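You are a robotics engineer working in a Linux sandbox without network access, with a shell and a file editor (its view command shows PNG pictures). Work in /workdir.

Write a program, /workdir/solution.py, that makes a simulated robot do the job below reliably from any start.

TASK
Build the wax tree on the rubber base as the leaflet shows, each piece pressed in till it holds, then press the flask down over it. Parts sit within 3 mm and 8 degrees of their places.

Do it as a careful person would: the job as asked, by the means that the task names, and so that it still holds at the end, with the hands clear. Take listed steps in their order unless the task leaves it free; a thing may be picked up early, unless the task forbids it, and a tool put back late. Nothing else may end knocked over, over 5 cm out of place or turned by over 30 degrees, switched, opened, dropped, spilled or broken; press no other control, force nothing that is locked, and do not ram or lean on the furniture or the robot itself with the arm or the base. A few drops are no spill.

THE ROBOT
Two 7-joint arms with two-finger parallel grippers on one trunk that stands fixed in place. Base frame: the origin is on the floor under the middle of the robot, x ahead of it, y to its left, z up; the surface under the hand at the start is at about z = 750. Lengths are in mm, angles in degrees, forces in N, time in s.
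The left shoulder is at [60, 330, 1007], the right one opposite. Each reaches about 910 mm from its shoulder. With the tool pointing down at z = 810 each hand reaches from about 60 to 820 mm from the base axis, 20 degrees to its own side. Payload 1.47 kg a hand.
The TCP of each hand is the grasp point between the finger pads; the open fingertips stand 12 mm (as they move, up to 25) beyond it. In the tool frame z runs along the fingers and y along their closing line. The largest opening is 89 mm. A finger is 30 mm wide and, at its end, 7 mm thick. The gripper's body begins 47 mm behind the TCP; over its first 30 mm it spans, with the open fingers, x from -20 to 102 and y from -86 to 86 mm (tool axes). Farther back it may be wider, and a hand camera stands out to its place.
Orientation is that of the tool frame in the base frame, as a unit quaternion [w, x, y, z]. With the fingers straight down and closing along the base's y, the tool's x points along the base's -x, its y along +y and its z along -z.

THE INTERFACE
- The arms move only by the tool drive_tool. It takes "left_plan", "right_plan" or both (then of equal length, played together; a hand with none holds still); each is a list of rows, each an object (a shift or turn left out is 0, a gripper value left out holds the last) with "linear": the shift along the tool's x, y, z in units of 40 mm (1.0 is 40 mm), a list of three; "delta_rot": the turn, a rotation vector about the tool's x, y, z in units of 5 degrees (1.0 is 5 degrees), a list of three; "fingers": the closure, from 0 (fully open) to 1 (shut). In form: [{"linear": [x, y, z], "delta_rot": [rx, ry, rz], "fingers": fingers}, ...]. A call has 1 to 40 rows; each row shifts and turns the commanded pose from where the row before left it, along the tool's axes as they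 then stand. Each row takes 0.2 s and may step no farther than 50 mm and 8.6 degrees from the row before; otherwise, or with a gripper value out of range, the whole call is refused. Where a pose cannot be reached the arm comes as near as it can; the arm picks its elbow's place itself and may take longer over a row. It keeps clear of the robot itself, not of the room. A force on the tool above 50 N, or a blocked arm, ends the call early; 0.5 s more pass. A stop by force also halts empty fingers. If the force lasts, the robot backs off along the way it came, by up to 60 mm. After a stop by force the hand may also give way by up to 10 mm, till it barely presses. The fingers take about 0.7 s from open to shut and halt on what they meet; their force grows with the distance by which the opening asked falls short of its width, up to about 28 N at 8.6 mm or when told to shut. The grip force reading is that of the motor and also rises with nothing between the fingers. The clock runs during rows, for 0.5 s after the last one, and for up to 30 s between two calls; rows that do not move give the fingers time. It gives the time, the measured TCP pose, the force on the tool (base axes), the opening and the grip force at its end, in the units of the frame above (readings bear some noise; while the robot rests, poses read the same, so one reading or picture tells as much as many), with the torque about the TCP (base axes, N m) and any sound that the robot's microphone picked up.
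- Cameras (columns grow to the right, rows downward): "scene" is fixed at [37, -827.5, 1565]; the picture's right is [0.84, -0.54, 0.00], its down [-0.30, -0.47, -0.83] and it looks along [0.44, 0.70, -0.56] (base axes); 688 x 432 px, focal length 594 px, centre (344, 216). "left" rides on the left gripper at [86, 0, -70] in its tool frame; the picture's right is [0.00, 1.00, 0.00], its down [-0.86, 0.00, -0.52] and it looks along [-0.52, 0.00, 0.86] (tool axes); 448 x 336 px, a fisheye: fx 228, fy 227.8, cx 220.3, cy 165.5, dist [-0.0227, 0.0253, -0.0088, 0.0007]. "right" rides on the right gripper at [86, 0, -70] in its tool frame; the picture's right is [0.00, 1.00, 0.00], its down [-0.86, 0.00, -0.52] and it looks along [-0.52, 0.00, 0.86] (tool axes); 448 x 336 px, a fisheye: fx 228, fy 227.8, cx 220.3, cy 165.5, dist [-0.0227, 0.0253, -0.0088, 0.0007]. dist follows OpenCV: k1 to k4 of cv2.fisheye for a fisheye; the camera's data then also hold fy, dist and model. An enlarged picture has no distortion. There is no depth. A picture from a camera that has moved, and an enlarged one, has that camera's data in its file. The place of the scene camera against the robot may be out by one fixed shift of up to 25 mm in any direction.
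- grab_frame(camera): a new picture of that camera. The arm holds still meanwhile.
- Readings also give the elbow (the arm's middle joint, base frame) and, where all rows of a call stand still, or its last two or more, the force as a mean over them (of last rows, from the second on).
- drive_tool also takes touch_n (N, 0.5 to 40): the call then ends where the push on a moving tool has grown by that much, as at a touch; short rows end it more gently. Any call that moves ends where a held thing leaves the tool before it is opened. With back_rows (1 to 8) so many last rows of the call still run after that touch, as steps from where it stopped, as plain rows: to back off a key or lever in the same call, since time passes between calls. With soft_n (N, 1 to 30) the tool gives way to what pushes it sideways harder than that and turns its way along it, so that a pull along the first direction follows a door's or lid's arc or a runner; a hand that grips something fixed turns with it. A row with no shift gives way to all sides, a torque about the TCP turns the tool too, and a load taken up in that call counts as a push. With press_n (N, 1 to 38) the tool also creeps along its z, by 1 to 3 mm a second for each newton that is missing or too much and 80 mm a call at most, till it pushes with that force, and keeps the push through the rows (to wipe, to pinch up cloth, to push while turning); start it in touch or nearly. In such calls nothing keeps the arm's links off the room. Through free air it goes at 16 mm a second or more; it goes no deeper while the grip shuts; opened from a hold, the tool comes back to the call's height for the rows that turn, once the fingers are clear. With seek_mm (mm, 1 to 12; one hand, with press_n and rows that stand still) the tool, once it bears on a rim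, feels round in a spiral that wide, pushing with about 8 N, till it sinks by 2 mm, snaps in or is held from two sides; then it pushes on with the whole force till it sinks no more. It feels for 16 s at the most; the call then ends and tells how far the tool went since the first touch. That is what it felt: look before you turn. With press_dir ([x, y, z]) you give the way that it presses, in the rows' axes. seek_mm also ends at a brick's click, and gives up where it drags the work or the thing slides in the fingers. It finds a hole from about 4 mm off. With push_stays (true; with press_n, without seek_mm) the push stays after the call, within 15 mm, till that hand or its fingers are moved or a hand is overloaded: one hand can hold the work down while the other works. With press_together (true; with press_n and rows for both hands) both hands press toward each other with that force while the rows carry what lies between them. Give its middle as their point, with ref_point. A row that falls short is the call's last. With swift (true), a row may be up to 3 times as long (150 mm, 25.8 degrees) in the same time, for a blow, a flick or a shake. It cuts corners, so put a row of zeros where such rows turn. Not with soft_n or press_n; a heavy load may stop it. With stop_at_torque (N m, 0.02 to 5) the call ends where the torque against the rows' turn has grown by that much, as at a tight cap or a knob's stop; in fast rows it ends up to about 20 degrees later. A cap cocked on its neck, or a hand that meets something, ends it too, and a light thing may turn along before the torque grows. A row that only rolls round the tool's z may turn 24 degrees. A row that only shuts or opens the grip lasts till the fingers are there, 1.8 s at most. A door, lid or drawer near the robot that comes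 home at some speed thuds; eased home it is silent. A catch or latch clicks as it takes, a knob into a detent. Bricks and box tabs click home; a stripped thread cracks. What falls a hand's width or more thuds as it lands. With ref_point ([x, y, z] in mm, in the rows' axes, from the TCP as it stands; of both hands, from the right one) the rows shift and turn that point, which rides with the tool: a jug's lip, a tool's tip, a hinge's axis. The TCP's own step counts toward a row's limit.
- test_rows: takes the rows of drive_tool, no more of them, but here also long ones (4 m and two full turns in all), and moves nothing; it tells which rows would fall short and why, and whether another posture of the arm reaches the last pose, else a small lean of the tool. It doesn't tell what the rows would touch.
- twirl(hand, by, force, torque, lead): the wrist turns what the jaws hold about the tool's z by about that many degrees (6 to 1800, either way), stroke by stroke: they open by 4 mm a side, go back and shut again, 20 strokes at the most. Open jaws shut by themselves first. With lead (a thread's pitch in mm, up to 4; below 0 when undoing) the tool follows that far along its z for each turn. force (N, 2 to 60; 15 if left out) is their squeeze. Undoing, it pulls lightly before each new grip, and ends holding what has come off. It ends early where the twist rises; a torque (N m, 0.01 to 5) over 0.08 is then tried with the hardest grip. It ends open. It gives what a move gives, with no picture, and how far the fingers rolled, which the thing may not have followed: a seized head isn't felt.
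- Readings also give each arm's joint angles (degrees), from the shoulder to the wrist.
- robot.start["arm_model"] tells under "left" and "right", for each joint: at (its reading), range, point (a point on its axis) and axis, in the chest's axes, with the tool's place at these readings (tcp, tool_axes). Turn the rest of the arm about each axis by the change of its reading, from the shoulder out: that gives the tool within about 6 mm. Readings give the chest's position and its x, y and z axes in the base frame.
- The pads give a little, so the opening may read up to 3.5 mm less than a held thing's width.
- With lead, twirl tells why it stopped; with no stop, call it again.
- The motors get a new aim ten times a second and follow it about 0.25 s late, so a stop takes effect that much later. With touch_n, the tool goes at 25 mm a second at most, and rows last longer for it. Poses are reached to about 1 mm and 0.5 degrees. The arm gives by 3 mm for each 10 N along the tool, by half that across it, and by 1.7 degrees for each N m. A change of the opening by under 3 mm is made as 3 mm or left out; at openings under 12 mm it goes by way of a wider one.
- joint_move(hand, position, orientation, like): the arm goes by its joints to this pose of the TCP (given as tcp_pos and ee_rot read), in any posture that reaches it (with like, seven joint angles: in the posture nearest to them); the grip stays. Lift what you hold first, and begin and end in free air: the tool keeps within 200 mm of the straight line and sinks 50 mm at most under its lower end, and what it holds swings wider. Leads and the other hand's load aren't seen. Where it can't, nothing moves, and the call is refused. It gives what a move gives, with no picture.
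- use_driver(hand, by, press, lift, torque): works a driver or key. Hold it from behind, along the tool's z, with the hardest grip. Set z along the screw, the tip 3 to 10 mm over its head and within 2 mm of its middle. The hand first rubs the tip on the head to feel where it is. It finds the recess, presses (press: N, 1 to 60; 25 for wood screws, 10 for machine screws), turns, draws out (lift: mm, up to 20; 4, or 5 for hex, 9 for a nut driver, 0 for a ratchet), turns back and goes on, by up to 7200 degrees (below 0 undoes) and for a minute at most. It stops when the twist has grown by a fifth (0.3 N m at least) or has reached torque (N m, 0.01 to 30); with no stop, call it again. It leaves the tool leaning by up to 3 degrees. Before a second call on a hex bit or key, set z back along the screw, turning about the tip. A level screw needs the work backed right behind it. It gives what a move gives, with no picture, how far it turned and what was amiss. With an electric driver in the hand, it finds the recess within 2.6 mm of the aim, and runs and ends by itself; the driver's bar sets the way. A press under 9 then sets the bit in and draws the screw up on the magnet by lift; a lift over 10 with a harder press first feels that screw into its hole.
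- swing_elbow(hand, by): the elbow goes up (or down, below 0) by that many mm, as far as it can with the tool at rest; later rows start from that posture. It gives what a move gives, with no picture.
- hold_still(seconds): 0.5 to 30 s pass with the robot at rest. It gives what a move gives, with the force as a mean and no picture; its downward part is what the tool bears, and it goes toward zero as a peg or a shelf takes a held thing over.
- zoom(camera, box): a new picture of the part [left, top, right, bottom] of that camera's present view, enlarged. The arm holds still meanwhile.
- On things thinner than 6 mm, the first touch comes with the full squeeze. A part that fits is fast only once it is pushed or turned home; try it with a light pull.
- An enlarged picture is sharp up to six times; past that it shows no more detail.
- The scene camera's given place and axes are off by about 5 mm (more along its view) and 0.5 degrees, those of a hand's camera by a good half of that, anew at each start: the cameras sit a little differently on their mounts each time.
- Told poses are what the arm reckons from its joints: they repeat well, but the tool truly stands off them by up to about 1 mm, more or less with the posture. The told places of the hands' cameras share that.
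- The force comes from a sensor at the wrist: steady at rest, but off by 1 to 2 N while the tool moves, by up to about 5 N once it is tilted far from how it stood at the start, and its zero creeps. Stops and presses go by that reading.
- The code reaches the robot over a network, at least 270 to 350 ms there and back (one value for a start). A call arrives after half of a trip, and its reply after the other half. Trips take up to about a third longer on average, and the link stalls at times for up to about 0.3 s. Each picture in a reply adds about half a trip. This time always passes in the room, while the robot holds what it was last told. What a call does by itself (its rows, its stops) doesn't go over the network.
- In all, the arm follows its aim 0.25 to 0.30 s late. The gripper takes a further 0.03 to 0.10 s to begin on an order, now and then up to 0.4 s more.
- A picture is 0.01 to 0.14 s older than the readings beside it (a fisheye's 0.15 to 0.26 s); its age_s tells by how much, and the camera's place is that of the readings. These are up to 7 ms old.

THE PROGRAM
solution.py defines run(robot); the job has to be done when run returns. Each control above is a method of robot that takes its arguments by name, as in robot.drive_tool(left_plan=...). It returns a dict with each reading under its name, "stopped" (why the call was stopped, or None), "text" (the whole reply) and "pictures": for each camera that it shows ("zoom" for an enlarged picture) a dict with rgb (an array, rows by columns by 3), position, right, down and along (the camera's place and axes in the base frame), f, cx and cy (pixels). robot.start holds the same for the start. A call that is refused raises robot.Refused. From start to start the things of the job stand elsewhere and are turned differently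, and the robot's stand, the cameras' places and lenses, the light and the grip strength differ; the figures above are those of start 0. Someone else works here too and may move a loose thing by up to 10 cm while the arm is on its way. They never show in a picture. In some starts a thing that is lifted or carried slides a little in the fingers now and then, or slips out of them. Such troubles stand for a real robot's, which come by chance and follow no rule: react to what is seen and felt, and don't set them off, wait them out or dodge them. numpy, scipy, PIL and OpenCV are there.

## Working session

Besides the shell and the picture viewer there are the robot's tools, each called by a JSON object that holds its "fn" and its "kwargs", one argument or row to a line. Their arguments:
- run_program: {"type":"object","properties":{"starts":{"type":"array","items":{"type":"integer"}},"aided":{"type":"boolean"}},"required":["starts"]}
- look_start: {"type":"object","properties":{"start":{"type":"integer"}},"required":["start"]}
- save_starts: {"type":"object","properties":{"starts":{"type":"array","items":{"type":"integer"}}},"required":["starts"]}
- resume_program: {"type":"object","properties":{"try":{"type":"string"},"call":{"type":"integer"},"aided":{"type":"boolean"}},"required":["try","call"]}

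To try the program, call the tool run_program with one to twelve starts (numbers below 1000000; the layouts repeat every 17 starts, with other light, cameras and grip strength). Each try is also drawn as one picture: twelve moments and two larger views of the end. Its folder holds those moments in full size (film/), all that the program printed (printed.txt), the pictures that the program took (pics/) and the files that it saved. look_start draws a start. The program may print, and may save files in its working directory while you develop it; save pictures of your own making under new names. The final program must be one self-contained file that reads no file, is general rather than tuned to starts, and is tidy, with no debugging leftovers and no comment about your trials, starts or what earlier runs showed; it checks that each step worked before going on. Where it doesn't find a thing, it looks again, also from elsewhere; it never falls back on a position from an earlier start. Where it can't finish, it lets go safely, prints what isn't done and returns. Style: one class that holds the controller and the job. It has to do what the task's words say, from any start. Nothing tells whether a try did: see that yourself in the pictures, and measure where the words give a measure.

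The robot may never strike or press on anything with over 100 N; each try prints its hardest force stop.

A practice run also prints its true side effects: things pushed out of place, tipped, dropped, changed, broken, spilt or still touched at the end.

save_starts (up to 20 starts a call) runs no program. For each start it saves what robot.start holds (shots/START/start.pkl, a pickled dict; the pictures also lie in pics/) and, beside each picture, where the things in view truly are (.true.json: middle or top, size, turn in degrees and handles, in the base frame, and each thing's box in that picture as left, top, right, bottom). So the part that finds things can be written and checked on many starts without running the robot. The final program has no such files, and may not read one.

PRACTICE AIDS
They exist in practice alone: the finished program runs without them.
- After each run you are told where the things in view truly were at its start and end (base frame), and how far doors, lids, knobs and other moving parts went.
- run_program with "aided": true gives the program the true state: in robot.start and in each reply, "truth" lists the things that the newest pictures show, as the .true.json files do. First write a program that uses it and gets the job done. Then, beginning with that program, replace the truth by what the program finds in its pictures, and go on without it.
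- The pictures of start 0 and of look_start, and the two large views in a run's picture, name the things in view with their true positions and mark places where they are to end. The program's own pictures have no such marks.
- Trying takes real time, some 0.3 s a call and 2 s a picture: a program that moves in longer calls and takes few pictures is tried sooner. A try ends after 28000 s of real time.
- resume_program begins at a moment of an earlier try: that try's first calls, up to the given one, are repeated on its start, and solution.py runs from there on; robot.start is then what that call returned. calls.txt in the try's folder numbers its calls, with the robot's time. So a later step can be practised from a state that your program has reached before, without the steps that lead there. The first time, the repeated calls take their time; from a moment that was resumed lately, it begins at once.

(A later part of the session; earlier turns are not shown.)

```bash
cd /workdir && ls && wc -l src/*.py
```

```text
bad.sh
bak
bench.py
crop.py
dbg.py
defl.py
dev
e1.py
ed.py
findpic.py
fingerfit.py
lay.py
leaf.pkl
lg.sh
log.txt
log2.txt
m3.pkl
maps.pkl
mk.sh
mkmaps.py
mont.py
old_solution_018.py
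pic.py
pics
plan_out.txt
plan_out2.txt
pushes.py
pushes2.py
rec.pkl
replay.py
res.sh
runs
sh.sh
shapefit.py
shapefit2.py
shapelib.py
shots
solution.py
src
st.py
start0
t.py
t_board.py
t_edge.py
t_f.py
t_fl.py
t_fl2.py
t_flask.py
t_leaf.py
t_lie.py
t_map.py
t_mount.py
t_plan.py
t_rec.py
t_rec2.py
t_room.py
t_stand.py
t_stem.py
t_stuck.py
t_watch.py
t_zoom.py
v
xlib.py
    75 src/a_geo.py
    95 src/b_shapes.py
   210 src/c_vision.py
   239 src/c_vision2.py
   178 src/d_arm.py
   123 src/d_grasp.py
   173 src/e1_control.py
   172 src/e2_map.py
   205 src/e3_plan.py
   286 src/e4_handle.py
   144 src/e5_job.py
  1900 total
```

```bash
cd /workdir && cat src/e4_handle.py
```

```text
    # ------------------------------------------------------------ watching the work

    def held_body(self, hand, doubt, slip=np.eye(4)):
        """The hand's load, after a slip between the pads, as a body that may have slid or swung by so much more."""
        load = hand.load
        play = np.array(PLAY['faces' if load.by_faces else 'wall' if load.kind == 'flask' else 'round'])
        return body([(sunk(load.shape, load.sunk), shift(-load.spot) @ load.sure_grip)], hand.pose @ shift(load.spot) @ slip,
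                    doubt * play, hand.pose[:3, :3])

    def holds(self, hand):
        return hand.load is not None and hand.opening > hand.load.width / 2

    def foot(self, hand):
        """Where the load's lower end is, as seen from the base."""
        return (inverse(self.tree.pose) @ hand.pose @ hand.load.grip)[:3, 3]

    def note_grip(self, hand, held, views):
        """Notes the load's fitted pose, after a wider search if it fits badly; tells whether the load was found.

        One view tells distance poorly, so later fits start from what two views or a clear slide have shown.
        To the hand's own camera a ring that is held by its faces shows too little of itself, the flask's lower
        edge blends with the base's rim close by, and a part that has swung by a quarter turn looks nearly as before.
        """
        load, slips = hand.load, []
        unclear = np.linalg.norm(self.foot(hand)) < 100 if load.kind == 'flask' else load.by_faces and len(views) == 1
        if unclear or not self.holds(hand):
            return self.holds(hand)
        if held.match < 0.5 and len(views) > 1:
            slips += [shift((x, 0, z)) for x in (-7, 0, 7) for z in (-16, -8, 0, 8)]
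        if held.match < 0.93 and not load.by_faces and load.kind != 'flask':
            slips += [turn(Y, swing) for swing in (-90, 90, 180)]
        least = max(held.support, 0) + held.count * (0.15 if load.by_faces else 0.08)
        for guess in (self.held_body(hand, np.array([4, 1.5, 4, 1.5, 4, 1.5]), slip) for slip in slips):
            fit([guess, body(self.tree.parts, self.tree.pose, 0)], views, narrowing(8))
            if guess.support > least:
                held, least = guess, guess.support
        if held.support <= 0 or held.match < 0.3:
            return False
        load.grip = inverse(hand.pose) @ held.pose @ held.parts[0][1]
        if len(views) > 1 or np.abs(difference(load.sure_grip, load.grip) / [2, 2, 2, 3, 3, 3]).max() > 1:
            load.sure_grip = load.grip
        return True

    def examine(self, hand):
        """Finds how the load sits between the fingers, as far as that shows; tells whether it is still there."""
        load = hand.load
        if self.holds(hand) and not load.by_faces:
            view = self.look(hand, apply(hand.pose @ load.grip, load.shape.middle), 3 * load.shape.middle[2] + 10)
            held = self.held_body(hand, 1)
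            fit([held], [view], narrowing(4))
            self.note_grip(hand, held, [view])
        return self.holds(hand)

    def fit_tree(self, views, doubt, others=()):
        """Fits the tree, which may have slid by so much, along with other bodies; tells whether it is there."""
        tree = self.tree
        before = tree.pose
        tree.pose, tree.doubt = upright(before, [*before[:2, 3], TABLE]), np.array([doubt, doubt, 0.3, 0.1, 0.1, doubt])
        seated = [thing for thing in self.things if thing.seat]
        for thing in seated:
            thing.doubt = np.array([doubt, doubt, 0.5, 3, 3, 8])
        fit([tree, *seated, *others], views, narrowing(3 * doubt))
        for thing in seated:
            thing.pose = upright(thing.pose, apply(tree.pose @ self.seat(thing.seat), LOOSE * Z))
        return tree.match > TREE_MATCH

    def sight_up(self, hand, size, doubt):
        """Fits the load and the tree in this hand's picture and the watching hand's; tells whether both are there."""
        spot, watcher = (hand.pose @ hand.load.grip)[:3, 3], self.other(hand)
        views = [self.look(hand, spot, size)]
        if watcher.station == 'watching':
            views.append(self.look(watcher, spot, size))
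            views[1].doubt = 3
            fit([body(self.tree.parts, self.tree.pose, 0)], views[1:], narrowing(8))
        held = self.held_body(hand, 1.5)
        there = self.fit_tree(views, doubt, [held])
        views[-1].doubt = 0
        return there and self.note_grip(hand, held, views)

    def tree_stays(self, hand):
        """Whether the tree is still in its place, as far as the loaded hand's camera can tell."""
        view = self.look(hand, apply(self.tree.pose, 50 * Z), 200)
        showing = outlines(view, [(shape, self.tree.pose @ pose) for shape, pose in self.tree.parts])
        return sum(len(points) for points, _ in showing) < 150 or self.fit_tree([view], 4, [self.held_body(hand, 0)])

    def search_tree(self, hands):
        """Looks from above for the tree, which may have been moved and turned; tells whether it was found."""
        before = self.tree.pose
        for hand, offset in itertools.product(hands, SURVEY_OFFSETS):
            spot = before[:3, 3] + np.multiply(offset, [1, 1, 0])
            self.park(self.other(hand))
            if not self.overlook(hand, spot):
                continue
            view = self.look(hand, spot, 420)
            screen_off(view, self.leaflet_screens())
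            found = upright(before, find_base(view).pose[:3, 3])
            guesses = [body(self.tree.parts, found @ turn(Z, yaw), (3, 3, 0.3, 0.1, 0.1, 6)) for yaw in range(-180, 180, 12)]
            for guess in guesses:
                fit([guess], [view], (5, 3, 2))
            best = max(guesses, key=lambda guess: guess.match - 3e-4 * abs(difference(before, guess.pose)[5]))
            if best.match > 0.5:
                for thing in self.things:
                    thing.pose = best.pose @ inverse(before) @ thing.pose if thing.seat else thing.pose
                self.tree.pose = best.pose
                return self.fit_tree([self.look(hand, apply(best.pose, 50 * Z), 200)], 2)
        return False

    def sight_thing(self, hand, thing, doubt):
        """Fits a thing afresh in a close picture; tells whether it still is about where it was."""
        before, view = thing.pose, self.look(hand, middle(thing), 3 * thing.shape.middle[2] + 20 + 40 * bool(thing.seat))
        if thing.seat and thing.kind != 'flask':
            return self.fit_tree([view], max(doubt, 1.7)) and thing.match > 0.4
        on_table = thing.kind == 'flask' and not thing.seat
        thing.doubt = doubt * np.array([1.5, 1.5, 0.4, 0.1, 0.1, 1.5] if on_table else [1, 1, 2, 3, 3, 3])
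        fit([thing], [view], narrowing(4 * doubt))
        if not thing.seat:
            self.settle(thing, view)
        return thing.match > 0.5 and np.abs(difference(before, thing.pose)).max() < 15

    # ------------------------------------------------------------ handling

    def pick(self, thing, plan):
        """Shuts the fingers on a thing as planned; tells whether they hold it."""
        hand, grasp = plan.hand, plan.grasp
        self.park(self.other(hand))
        if not self.cruise(hand, grasp.tool @ shift(-45 * Z), plan.taking):
            return False
        self.set_opening(hand, grasp.opening)
        if not self.come_down(hand, grasp.tool @ shift(-45 * Z)):
            return False
        for back, doubt in ((15, 2), (2 * grasp.rests, 0.7)):
            if not self.sight_thing(hand, thing, doubt):
                return False
            grasp = min(plan.choose(thing), key=lambda other: np.abs(difference(grasp.tool, other.tool)).sum())
            touched = not self.glide(hand, grasp.tool @ shift(-back * Z), step=4, touch_n=TOUCH)
            if apply(inverse(grasp.tool), hand.pose[:3, 3])[2] < -back - (2 if touched else 5):
                self.glide(hand, hand.pose @ shift(-30 * Z), step=8)
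                return False
        if grasp.rests:
            self.lower(hand, 6, step=0.5)
        spot = apply(inverse(hand.pose), grasp.spot) * [1, 0, 1]
        grip = shift(spot - apply(inverse(grasp.tool), grasp.spot)) @ inverse(grasp.tool) @ thing.pose
        self.set_opening(hand, 0)
        hand.load = Record(kind=thing.kind, shape=thing.shape, width=grasp.width, by_faces=thing.kind in RINGS and grasp.width < 15,
                           spot=spot, grip=grip, first_grip=grip, sure_grip=grip, source=thing.pose, sunk=0)
        self.things = [other for other in self.things if other is not thing]
        return self.holds(hand)

    def lift(self, hand):
        """Lifts the load clear and sees how it sits; tells whether it came along."""
        load = hand.load
        load.sunk, foot = 0, self.foot(hand)
        rise = max(25, TREE_HEIGHT - foot[2]) if load.kind == 'flask' and np.hypot(*foot[:2]) < FLASK_RADIUS else 25
        return self.holds(hand) and self.glide(hand, shift(rise * Z) @ hand.pose, step=5) and self.examine(hand)

    def twist(self, hand, goal):
        """Turns a load that stands in its seat to the goal's yaw; tells whether there was room for that."""
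        now = hand.pose @ hand.load.grip
        axis, yaw = shift(now[:3, 3]), wrapped(heading(goal[:3, 0]) - heading(now[:3, 0]))
        tools = np.array([axis @ turn(Z, part) @ inverse(axis) @ hand.pose for part in np.linspace(0, yaw, int(abs(yaw) / 6.5) + 2)[1:]])
        joints, reached = solve_arm(hand.arm, tools, [hand.joints] * len(tools))
        return (reached.all() and ease(hand.arm, joints, self.wall).min() > 0
                and self.room(tools, hand.opening, self.obstacles()).min() > 0 and self.glide(hand, *tools))

    def insert(self, hand, number, goal, joints):
        """Brings the load into a seat, as far as the goal or as it goes without force; tells whether it is in."""
        load, place = hand.load, inverse(self.tree.pose) @ goal
        depth = self.seat(number)[2, 3] + DEPTHS[load.kind] - place[2, 3]

        def over(height):
            return shift((depth + height) * Z) @ self.tree.pose @ place @ inverse(load.grip)

        def fits():
            return (np.linalg.norm(difference(hand.pose, over(0))[3:]) < 12
                    and self.room(over(-6)[None], release_opening(load.width), self.obstacles())[0] > -3)

        size, heights = (170, [155, 100, 45, 6]) if load.kind == 'flask' else (80, [20, 6])
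        heights += [HOVER] * 4
        if not (self.cruise(hand, over(heights[0]), joints) and self.tree_stays(hand) and self.come_down(hand, over(heights[0]))):
            return False
        if load.kind != 'flask':
            self.watch(hand, over(HOVER))
        for above, below in zip(heights, heights[1:]):
            if not (self.sight_up(hand, size + 2 * min(above, 35), 2 if above > 6 else 1) and fits()):
                return False
            miss = difference(hand.pose @ load.grip, over(above) @ load.grip)
            if not self.glide(hand, over(above), over(below), step=5, touch_n=TOUCH):
                return False
            if above == HOVER and np.abs(miss[:2]).max() < 0.5 and abs(miss[2]) < 1.5:
                break
        self.lower(hand, HOVER + depth, force=SEATING)
        load.sunk = (over(0) - hand.pose)[2, 3] * ('tier' not in load.kind)
        return self.snapped or self.sight_up(hand, size + 10, 1.7) and self.sits(hand, number)

    def sits(self, hand, number):
        """Whether the load's lower end is in the seat of that number; the more off its middle it seems, the deeper it has to be."""
        offset = self.foot(hand) - self.seat(number)[:3, 3]
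        aside = max(np.hypot(*offset[:2]), 1.5)
        return aside < 3 and -3 < offset[2] < DEPTHS[hand.load.kind] - aside

    def press(self, hand, number):
        """Pushes a part down till it snaps into the seat of that number, unless it gives way.

        A part snaps only when it is in line with its seat; a cup bends outward under the push, so a ring is leaned along with it.
        """
        kind, place, first = BUILD_ORDER[number], self.seat(number), hand.pose
        on_arm, foot = np.hypot(*place[:2, 3]) > 1, self.tree.pose @ place @ turn(Z, heading(place[:3, 3]))
        rows = rows_through([first, foot @ turn(Y, BEND * on_arm) @ inverse(foot) @ first], 1) + [{}] * 8
        for force in PRESSES[kind] * np.array([1, HARDER]):
            if (self.snapped or hand.pose[2, 3] < first[2, 3] - DEPTHS[kind] - 3
                    or self.drive(hand, rows, press_n=float(force), press_dir=(-hand.pose[2, :3]).tolist())['stopped']):
                break

    def press_flask(self, hand):
        """Presses the flask home with a fingertip on each side of its rim.

        The arm yields outward under the push, so the fingertips stand side by side as seen from its shoulder.
        """
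        above = apply(self.tree.pose @ self.seat(-1), (FLASK_LENGTH + DEPTHS['flask'] + fingertip(STRADDLE) + 35) * Z)
        outward = shift(above) @ turn(Z, heading(above - hand.arm.points[0]))
        choices = np.array(list(itertools.product((0, 6, 12, 24), range(0, 360, 15))))
        tools = np.array([outward @ turn(Y, -lean) @ turn(Z, yaw) @ turn(X, 180) @ shift(35 * Z) for lean, yaw in choices])
        joints, comfort = self.working_postures(hand, tools)
        best = np.argmax(np.minimum(comfort, self.room(tools, STRADDLE, self.obstacles())) - 0.1 * np.abs(wrapped(choices, 180)).sum(axis=1))
        if comfort[best] < 0 or not self.travel(hand, shift(20 * Z) @ tools[best], joints[best]):
            return
        self.set_opening(hand, STRADDLE)
        if self.glide(hand, tools[best], step=8) and self.lower(hand, DEPTHS['flask'] + 4):
            self.press(hand, -1)
        any(self.glide(hand, shift(20 * Z) @ tools[best], step=8) for _ in range(2))

    def release(self, hand):
        """Opens the fingers a little and draws them back."""
        self.set_opening(hand, release_opening(hand.load.width))
        hand.load = None
        self.glide(hand, hand.pose @ shift(-30 * Z), step=8)

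    def drag(self, thing, plan):
        """Sweeps the shut fingers along the table, through or against a thing; tells whether they went the whole way."""
        hand = plan.hand
        self.park(self.other(hand))
        if not self.cruise(hand, plan.tool, plan.taking):
            return False
        self.set_opening(hand, 0)
        if not self.come_down(hand, shift(25 * Z) @ plan.tool):
            return False
        self.lower(hand, 25 + plan.sinking, step=1)
        dragged = self.glide(hand, shift(plan.way) @ hand.pose, step=5, touch_n=BUMP)
        self.glide(hand, shift(30 * Z) @ hand.pose, step=5)
        thing.pose = shift((hand.pose - plan.tool)[:3, 3] * [1, 1, 0] * (not stands(thing))) @ thing.pose
        return dragged

    def set_down(self, hand, goal, joints):
        """Puts the load on the table; tells whether it got there."""
        load = hand.load

        def over(height):
            tool = goal @ inverse(load.grip)
            return shift((TABLE + height - self.extremes(hand, tool)[:, 2].min()) * Z) @ tool

        if not self.travel(hand, over(25), joints):
            return False
        if self.examine(hand) and np.linalg.norm(difference(hand.pose, over(25))[3:]) < 20:
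            self.glide(hand, over(25), over(8), step=5, touch_n=TOUCH)
        self.lower(hand, 35)
        self.things.append(thing_at(load.kind, hand.pose @ load.grip, 1))
        self.release(hand)
        return True

    def recover(self, hand):
        """Frees the hand after a move that failed; what it still holds is put on the table."""
        load = hand.load
        if load and hand.opening > EMPTY:
            self.park(self.other(hand))
            goals = self.free_places(thing_at(load.kind, load.source, 1))
            for grip in (load.grip, load.first_grip):
                way = self.placing(hand, load.kind, inverse(grip)[None], load.width, goals, self.obstacles())
                if way and self.set_down(hand, way.goal @ inverse(grip) @ load.grip, way.putting):
                    return
            if self.set_down(hand, load.source @ inverse(load.first_grip) @ load.grip, None):
                return
            any(self.lower(hand, 75, step=2) for _ in range(6))
        if load:
            self.things.append(thing_at(load.kind, laid(load.kind, hand.pose[:3, 3], 0, 90), 1))
            self.release(hand)
```

```bash
cd /workdir && cat src/a_geo.py src/b_shapes.py src/c_vision.py
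```

```text
"""Builds the wax tree of the leaflet on its rubber base and presses the flask down over it."""
import itertools
from types import SimpleNamespace as Record

import cv2
import numpy as np
from scipy.linalg import block_diag
from scipy.spatial import ConvexHull, cKDTree
from scipy.spatial.transform import Rotation

X, Y, Z = np.eye(3)


# ---------------------------------------------------------------- poses (4 x 4 matrices, mm)

def unit(vector):
    return np.asarray(vector, float) / np.linalg.norm(vector)


def frame(rotation=np.eye(3), origin=(0, 0, 0)):
    pose = np.eye(4)
    pose[:3, :3], pose[:3, 3] = rotation, origin
    return pose


def shift(vector):
    return frame(origin=vector)


def turn(axis, degrees):
    return frame(Rotation.from_rotvec(np.radians(degrees) * np.asarray(axis, float)).as_matrix())


def inverse(pose):
    return frame(pose[:3, :3].T, -pose[:3, :3].T @ pose[:3, 3])


def apply(pose, points):
    return np.asarray(points, float) @ pose[:3, :3].T + pose[:3, 3]


def difference(start, end):
    """The shift (mm) and rotation vector (degrees), in base axes, from one pose to another."""
    spin = Rotation.from_matrix(end[:3, :3] @ start[:3, :3].T).as_rotvec(degrees=True)
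    return np.r_[end[:3, 3] - start[:3, 3], spin]


def nudged(pose, change):
    """The pose after a shift and a turn about its own origin, both in base axes."""
    spin = Rotation.from_rotvec(change[3:], degrees=True).as_matrix()
    return frame(spin @ pose[:3, :3], pose[:3, 3] + change[:3])


def upright(pose, origin):
    """The pose without its tilt, at another origin."""
    return shift(origin) @ turn(Z, heading(pose[:3, 0]))


def between(low, high):
    """A pose straight over the low one, on the way up to the high one."""
    return shift(0.5 * (high[2, 3] - low[2, 3]) * Z) @ low


def heading(vector):
    return np.degrees(np.arctan2(vector[1], vector[0]))


def angle_between(first, second):
    return np.degrees(np.arccos(np.clip(unit(first) @ unit(second), -1, 1)))


def wrapped(degrees, period=360):
    return (degrees + period / 2) % period - period / 2


# ---------------------------------------------------------------- shapes (z up the axis; rings lie in y-z)

TABLE = 750.0
BOARD_HEIGHT = 14.0
RING_CENTRE = 23.7
RING_RADIUS = 10.2
CUP_CIRCLE = 27.0
CUP_HEIGHT = 14.5
PEG_DEPTH = 8.1
FLASK_RADIUS = 44.5
FLASK_BORE = 41.0
FLASK_LENGTH = 150.0
FLASK_ENDS = [np.eye(4), shift(FLASK_LENGTH * Z) @ turn(X, 180)]
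FLASK_BAND = 22.0
FLASK_HOLES = 14
FLASK_HOLE_PITCH = 21.2
LEAFLET_WIDTH = 420.0
LEAFLET_LEAN = 20.0
LEAFLET_BOX = np.array([(-8, -215, -5), (5, 215, 310)])


def lathed(profile, sides=20):
    """The corners of a solid of revolution with this (radius, height) profile."""
    angles = np.linspace(0, 2 * np.pi, sides, endpoint=False)
    return np.array([(r * np.cos(a), r * np.sin(a), z) for r, z in profile for a in angles])


def thinned(points, spacing):
    return points[np.unique(np.round(points / spacing), axis=0, return_index=True)[1]]


def lathed_skin(profile, spacing):
    """Points all over a surface of revolution."""
    rings = [spot for start, end in zip(profile, profile[1:])
             for spot in np.linspace(start, end, int(np.hypot(*np.subtract(end, start)) / spacing) + 2)]
    return np.vstack([lathed([spot], int(2 * np.pi * spot[0] / spacing) + 1) for spot in rings])


def solid(colour, pieces, skin=None, period=1):
    """A shape made of convex pieces, the same after each period of turn; a gripper has to keep clear of its skin."""
    ends = np.cumsum([len(piece) for piece in pieces])
    if skin is None:
        edges = np.vstack([piece[ConvexHull(piece).simplices[:, pair]] for piece in pieces for pair in ([0, 1], [1, 2], [2, 0])])
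        skin = thinned(np.linspace(edges[:, 0], edges[:, 1], 20).reshape(-1, 3), 1.8)
    return Record(colour=colour, points=np.vstack(pieces), skin=skin, period=period, middle=np.vstack(pieces)[:, 2].max() / 2 * Z,
                  pieces=[np.arange(end - len(piece), end) for end, piece in zip(ends, pieces)])


def sunk(shape, depth):
    """What shows of a shape whose lower end is in a hole."""
    return Record(**{**vars(shape), 'points': np.maximum(shape.points, [-np.inf, -np.inf, depth])})


def tier_shape(colour, shoulder, top):
    pieces = [lathed([(7.28, 0), (7.28, 12)]), lathed([(6.42, 12), (6.42, shoulder - 0.5), (5.9, shoulder)]), lathed(top)]
    cup = lathed([(4.67, 0), (4.67, CUP_HEIGHT)]) + CUP_CIRCLE * X
    arm = lathed([(2.63, 5), (2.63, CUP_CIRCLE - 2)], 10)[:, ::-1] + 2.9 * Z
    return solid(colour, pieces + [apply(turn(Z, 72 * k), piece) for k in range(5) for piece in (cup, arm)], period=72)


def ring_shape(colour, bore, sections, extras=()):
    """A ring on its peg; a section is its angle from the peg, half width, outer radius and bevel."""
    def section(angle):
        half, outer, bevel = (np.interp(abs(angle), *np.array(sections).T[[0, column]]) for column in (1, 2, 3))
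        way = np.array([0, np.sin(np.radians(angle)), -np.cos(np.radians(angle))])
        return [side * x * X + r * way + RING_CENTRE * Z
                for side in (1, -1) for x, r in ((half, bore), (half, outer - bevel), (0.4 * half, outer))]
    angles = np.linspace(-180, 180, 17 if len(sections) > 6 else 25)
    pieces = [np.array(section(start) + section(end)) for start, end in zip(angles, angles[1:])]
    return solid(colour, pieces + [lathed([(1.05, 0), (1.75, 0.8), (1.75, RING_CENTRE - 9.5)], 12), *extras], period=180)


def box_corners(low, high):
    return np.array([(x, y, z) for x in (low[0], high[0]) for y in (low[1], high[1]) for z in (low[2], high[2])], float)


SHAPES = {
    'base': solid('black', [lathed([(51.9, 0), (51.9, 21.2)], 48), lathed([(19, 6), (8, 24)])],
                  lathed_skin([(52, 0), (52, 21.2), (45, 21.2), (45, 6), (19, 6), (8, 24), (4, 24)], 3)),
    'stem': solid('red', [lathed([(2.75, 0), (3.9, 1), (3.9, 16.5)]),
                          lathed([(5.65, 16.5), (6.25, 17.1), (6.25, 29.4), (5.65, 30)]),
                          lathed([(3.9, 30), (3.9, 39), (2.75, 40)])]),
    'red tier': tier_shape('red', 46.4, [(3.93, 46.4), (3.93, 55.2), (3.1, 56)]),
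    'yellow tier': tier_shape('yellow', 38, [(4.7, 38), (4.7, 46.2)]),
    'band': ring_shape('green', 8.75, [(22.5 * k, 2.7, 10.8 if k % 2 else 10.0, 0.25) for k in range(9)]),
    'signet': ring_shape('blue', 8.55, [(0, 1.3, 10.2, 0.45), (90, 1.4, 10.2, 0.5), (120, 1.65, 10.3, 0.5),
                                        (150, 3.2, 11.45, 0.3), (180, 4.95, 10.85, 0.3)],
                         [box_corners((-1.8, -1.8, 34), (1.8, 1.8, 36.8))]),
    'dome': ring_shape('pink', 8.36, [(0, 1.6, 10.2, 0.3), (45, 1.7, 10.2, 0.3), (90, 2.2, 10.35, 0.5),
                                      (120, 3.3, 10.75, 0.5), (150, 5.4, 11.35, 1.1), (180, 6.0, 11.7, 1.1)]),
    'flask': solid('grey', [lathed([(FLASK_RADIUS, 0), (FLASK_RADIUS, FLASK_LENGTH)], 48)],
                   lathed_skin([(FLASK_RADIUS, 0), (FLASK_RADIUS, FLASK_LENGTH)], 5)),
}


# ---------------------------------------------------------------- pictures

# Shares of red and blue in a colour, once the table is balanced to grey.
HUES = {'grey': (0.333, 0.333), 'wood': (0.415, 0.24), 'yellow': (0.50, 0.125), 'red': (0.58, 0.20),
        'green': (0.25, 0.26), 'blue': (0.20, 0.51), 'pink': (0.44, 0.32)}
# For edges, where sheen makes a colour pale: its angle about grey, the half width of that, and the least strength.
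TINTS = {'red': (-20, 19, 0.06), 'pink': (-7, 22, 0.05), 'yellow': (-53, 14, 0.18), 'green': (-139, 45, 0.045), 'blue': (127, 45, 0.07)}
COLOURS = [None, 'black', *HUES]


def make_view(picture, pose, balance):
    """An enlarged picture with its true camera pose, as hue and brightness."""
    rgb = cv2.GaussianBlur(picture['rgb'].astype(np.float32), (0, 0), 0.8) * np.float32(balance)
    total = rgb.sum(axis=2) + 24
    return Record(pose=pose, f=picture['f'], centre=np.array([picture['cx'], picture['cy']]) - 0.5,
                  hue=(rgb[..., ::2] + 8) / total[..., None], light=rgb.mean(axis=2),
                  size=rgb.shape[:2], screens=[], doubt=0.0, likeness={}, rgb=picture['rgb'])


def likeness(view, colour):
    """For each pixel how much it is of that colour, from 0 to 1."""
    if colour not in view.likeness:
        if colour == 'black':
            share = 0.5 + 4 * (0.5 - view.light / np.percentile(view.light, 85))
            share = np.minimum(share, 2 * likeness(view, 'grey') + 0.2)
        else:
            own, share = np.float32(HUES[colour]), 1
            for other in (np.float32(hue) for name, hue in HUES.items() if name != colour):
                way = (own - other) / np.sum((own - other) ** 2)
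                share = np.minimum(share, 2 * (view.hue @ way - other @ way) - 0.5)
        view.likeness[colour] = np.clip(share, 0, 1).astype(np.float32)
    return view.likeness[colour]


def tinted(view, colour, places):
    """How much the picture has a tint of that colour at these places; it falls by about 1 across a clear edge."""
    if colour == 'black':
        return -1.2 * np.log(sample(view.light, places) + 10)
    angle, width, least = TINTS[colour]
    tint = (sample(view.hue, places) - 1 / 3) @ np.array([1, 1j]) * np.exp(-1j * np.radians(angle))
    return np.clip(0.5 + np.minimum((tint.real - least) / 0.05, (width - np.abs(np.angle(tint, deg=True))) / 10), 0, 1)


def project(view, points):
    """Pixel places and depths of points."""
    local = (points - view.pose[:3, 3]) @ view.pose[:3, :3]
    depth = np.maximum(local[..., 2], 1)
    return view.f * local[..., :2] / depth[..., None] + view.centre, depth


def sight(view, pixels):
    """Directions in which pixels are seen."""
    flat = (np.asarray(pixels, float) - view.centre) / view.f
    return np.concatenate([flat, np.ones_like(flat[..., :1])], axis=-1) @ view.pose[:3, :3].T


def at_height(view, pixels, height):
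    """Where the lines of sight through pixels meet a level plane."""
    ray = sight(view, pixels)
    return view.pose[:3, 3] + ray * (height - view.pose[2, 3]) / np.minimum(ray[..., 2:], -1e-3)


def sample(image, pixels, nearest=False):
    places = np.float32(pixels).reshape(len(pixels), -1, 2)
    values = cv2.remap(image, places, None, cv2.INTER_NEAREST if nearest else cv2.INTER_LINEAR,
                       borderMode=cv2.BORDER_REPLICATE)
    return values.reshape(pixels.shape[:-1] + image.shape[2:])


def in_picture(view, pixels, margin=0):
    return np.all((pixels >= margin) & (pixels < np.array(view.size[::-1]) - 1 - margin), axis=-1)


def screened(view, points):
    """Which points are hidden by one of the view's screens: boxes such as the fingers."""
    hidden = np.zeros(len(points), bool)
    for pose, low, high in view.screens:
        eye = apply(inverse(pose), view.pose[:3, 3])
        ray = apply(inverse(pose), points) - eye + 1e-9
        ends = np.stack([(low - eye) / ray, (high - eye) / ray])
        enter, leave = ends.min(axis=0).max(axis=1), ends.max(axis=0).min(axis=1)
        hidden |= (enter < leave) & (enter < 1) & (leave > 0)
    return hidden


def paint(view, placed):
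    """Draws (shape, pose) pairs far to near, the flask over all: a picture of their numbers from 1, and each piece's hull."""
    hulls = []
    for number, (shape, pose) in enumerate(placed):
        pixels, depth = project(view, apply(pose, shape.points))
        pixels = np.float32(np.clip(pixels, -5000, 5000))
        for piece in shape.pieces:
            corners = piece[cv2.convexHull(pixels[piece], returnPoints=False)[:, 0]]
            hulls.append((depth[piece].mean() * (shape.colour != 'grey'), number, corners, pixels[corners]))
    numbers = np.zeros(view.size, np.uint8)
    for _, number, _, pixels in sorted(hulls, key=lambda hull: -hull[0]):
        cv2.fillConvexPoly(numbers, np.int32(np.round(pixels * 16)), number + 1, shift=4)
    return numbers, hulls


def outlines(view, placed):
    """For each placed shape the points of its outline that should show, and the outward normals."""
    numbers, hulls = paint(view, placed)
    colours = np.array([0] + [COLOURS.index(shape.colour) for shape, _ in placed])
    found = []
    for number, (shape, pose) in enumerate(placed):
        own = [hull for hull in hulls if hull[1] == number]
        first = np.concatenate([hull[2] for hull in own])
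        second = np.concatenate([np.roll(hull[2], -1) for hull in own])
        start = np.concatenate([hull[3] for hull in own])
        edge = np.concatenate([np.roll(hull[3], -1, axis=0) for hull in own]) - start
        length = np.linalg.norm(edge, axis=1) + 1e-6
        run = np.cumsum(length)
        along = np.arange(1, run[-1], 3.0)
        which = np.searchsorted(run, along)
        part = 1 - ((run[which] - along) / length[which])[:, None]
        pixels = start[which] + part * edge[which]
        normal = (edge[:, ::-1] * [1, -1] / length[:, None])[which]
        keep = np.flatnonzero(in_picture(view, pixels, 5))
        if len(keep):
            probes = pixels[keep, None] + np.array([-1.5, 1.6, 3, 4.5])[:, None] * normal[keep, None]
            probes = sample(numbers, probes, nearest=True)
            keep = keep[(probes[:, 0] == number + 1) & np.all(colours[probes[:, 1:]] != colours[number + 1], axis=1)]
        ends = first[which[keep]], second[which[keep]]
        points = apply(pose, shape.points[ends[0]] * (1 - part[keep]) + shape.points[ends[1]] * part[keep])
        shown = ~screened(view, points)
        found.append((points[shown], normal[keep][shown]))
    return found


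def find_edges(view, colour, pixels, normals, reach):
    """How far along each normal the colour ends, in pixels, and whether it does so within reach."""
    steps = np.arange(-reach - 4, reach + 5)
    places = pixels[:, None] + steps[:, None] * normals[:, None]
    share = tinted(view, colour, places)
    drop = (share[:, 1:-7] + share[:, 2:-6] + share[:, 3:-5] - share[:, 5:-3] - share[:, 6:-2] - share[:, 7:-1]) / 3
    best = np.argmax(drop * (1 - 0.5 * np.abs(steps[4:-4]) / reach), axis=1)
    rows = np.arange(len(best))
    window = places[rows[:, None], best[:, None] + np.arange(1, 8)]
    tone = sample(view.light, window)[..., None] if colour == 'black' else sample(view.hue, window)
    contrast = tone[:, :1] - tone[:, -1:]
    inside = np.sum((tone - tone[:, -1:]) * contrast, axis=2) / (np.sum(contrast ** 2, axis=2) + 1e-9)
    offset = steps[4:-4][best] - 3.5 + np.clip(inside, 0, 1).sum(axis=1)
    return offset, (drop[rows, best] > 0.4) & in_picture(view, window[:, 3], 3)


def body(parts, pose, doubt, axes=np.eye(3)):
    """A rigid group of (shape, pose in the group); doubt is the spread of its pose, in mm and degrees along the axes."""
    return Record(parts=parts, pose=pose, doubt=np.broadcast_to(np.array(doubt, float), 6), axes=axes, match=0.0, count=0)


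def narrowing(reach):
    """Ever smaller reaches for a fit, from about this one on."""
    return [step for step in (12, 8, 5, 3, 2, 1.2, 0.7, 0.5) if step <= max(reach, 1.2)]


def fit(bodies, views, reaches=(3, 2, 1.2, 0.7, 0.5)):
    """Moves the bodies, and the views whose place is in doubt, till the outlines lie on the pictures' edges.

    Each round looks for edges within its reach (mm).  A body's match is the share of its outline that agrees, in all
    or in a view that shows enough of it; its support is how many points agree, less some for those that don't.
    """
    movers = bodies + views
    believed = [mover.pose for mover in movers]
    doubt = np.concatenate([one.doubt for one in bodies] + [[view.doubt] * 3 + [0] * 3 for view in views]) + 1e-4
    axes = block_diag(*[one.axes for one in bodies for _ in range(2)], np.eye(6 * len(views)))
    trust = axes @ np.diag(doubt ** -2) @ axes.T
    owners = [index for index, one in enumerate(bodies) for _ in one.parts]
    for reach in reaches:
        placed = [(shape, one.pose @ pose) for one in bodies for shape, pose in one.parts]
        slopes, gaps, spans, whose, counts = [np.zeros((0, len(doubt)))], [[]], [[]], [[]], np.zeros((len(bodies), len(views)))
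        for column, view in enumerate(views, len(bodies)):
            for index, (shape, _), (points, normals) in zip(owners, placed, outlines(view, placed)):
                if not len(points) or shape.colour == 'grey':
                    continue
                pixels, depth = project(view, points)
                scale = depth.mean() / view.f
                offset, seen = find_edges(view, shape.colour, pixels, normals, int(np.clip(reach / scale, 3, 40)))
                slant = np.sum(normals * (pixels - view.centre), axis=1) / view.f
                push = np.c_[normals, -slant] @ view.pose[:3, :3].T
                slope = np.zeros((len(points), len(doubt)))
                slope[:, 6 * index:6 * index + 3] = push
                slope[:, 6 * index + 3:6 * index + 6] = np.radians(np.cross(points - bodies[index].pose[:3, 3], push))
                slope[:, 6 * column:6 * column + 3] = -push
                slopes.append(slope[seen])
                gaps.append((offset * depth / view.f)[seen])
                spans.append(np.full(seen.sum(), max(0.25, 1.5 * scale)))
                whose.append(np.full(seen.sum(), index * len(views) + column - len(bodies)))
                counts[index, column - len(bodies)] += len(points)
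        slopes, gaps, spans, whose = map(np.concatenate, (slopes, gaps, spans, whose))
        drift = np.concatenate([difference(then, mover.pose) for then, mover in zip(believed, movers)])
        change = np.zeros(len(doubt))
        for tighten in (0.6, 0.4, 0.25, 0.2):
            weight = (1 + ((gaps - slopes @ change) / np.maximum(spans, tighten * reach)) ** 2) ** -2 / (2 * spans) ** 2
            change = np.linalg.solve((slopes.T * weight) @ slopes + trust, (slopes.T * weight) @ gaps - trust @ drift)
        for mover, step in zip(movers, change.reshape(-1, 6)):
            mover.pose = nudged(mover.pose, step)
    agreeing = np.bincount(np.int32(whose), np.abs(gaps - slopes @ change) < 1.5 * spans, counts.size).reshape(counts.shape)
    for one, agrees, count in zip(bodies, agreeing, counts):
        one.count, one.match = count.sum(), min(agrees.sum() / max(count.sum(), 1), *(agrees + 20) / (count + 20))
        one.support = agrees.sum() - 0.5 * (count - agrees).sum()
        shape, pose = one.parts[0]
        if shape.colour == 'grey':
            field = edge_field(views[0])
            far, near = (fit_flask(views[0], field, one.pose @ pose, part * one.doubt, frame(one.axes, one.pose[:3, 3]), by_holes=False)
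                         for part in (1, 0.3))
            flask = far if far.match > near.match + 0.03 else near
            one.pose, one.match, one.support = flask.pose @ inverse(pose), 1.4 * flask.match, flask.match - 0.33
```

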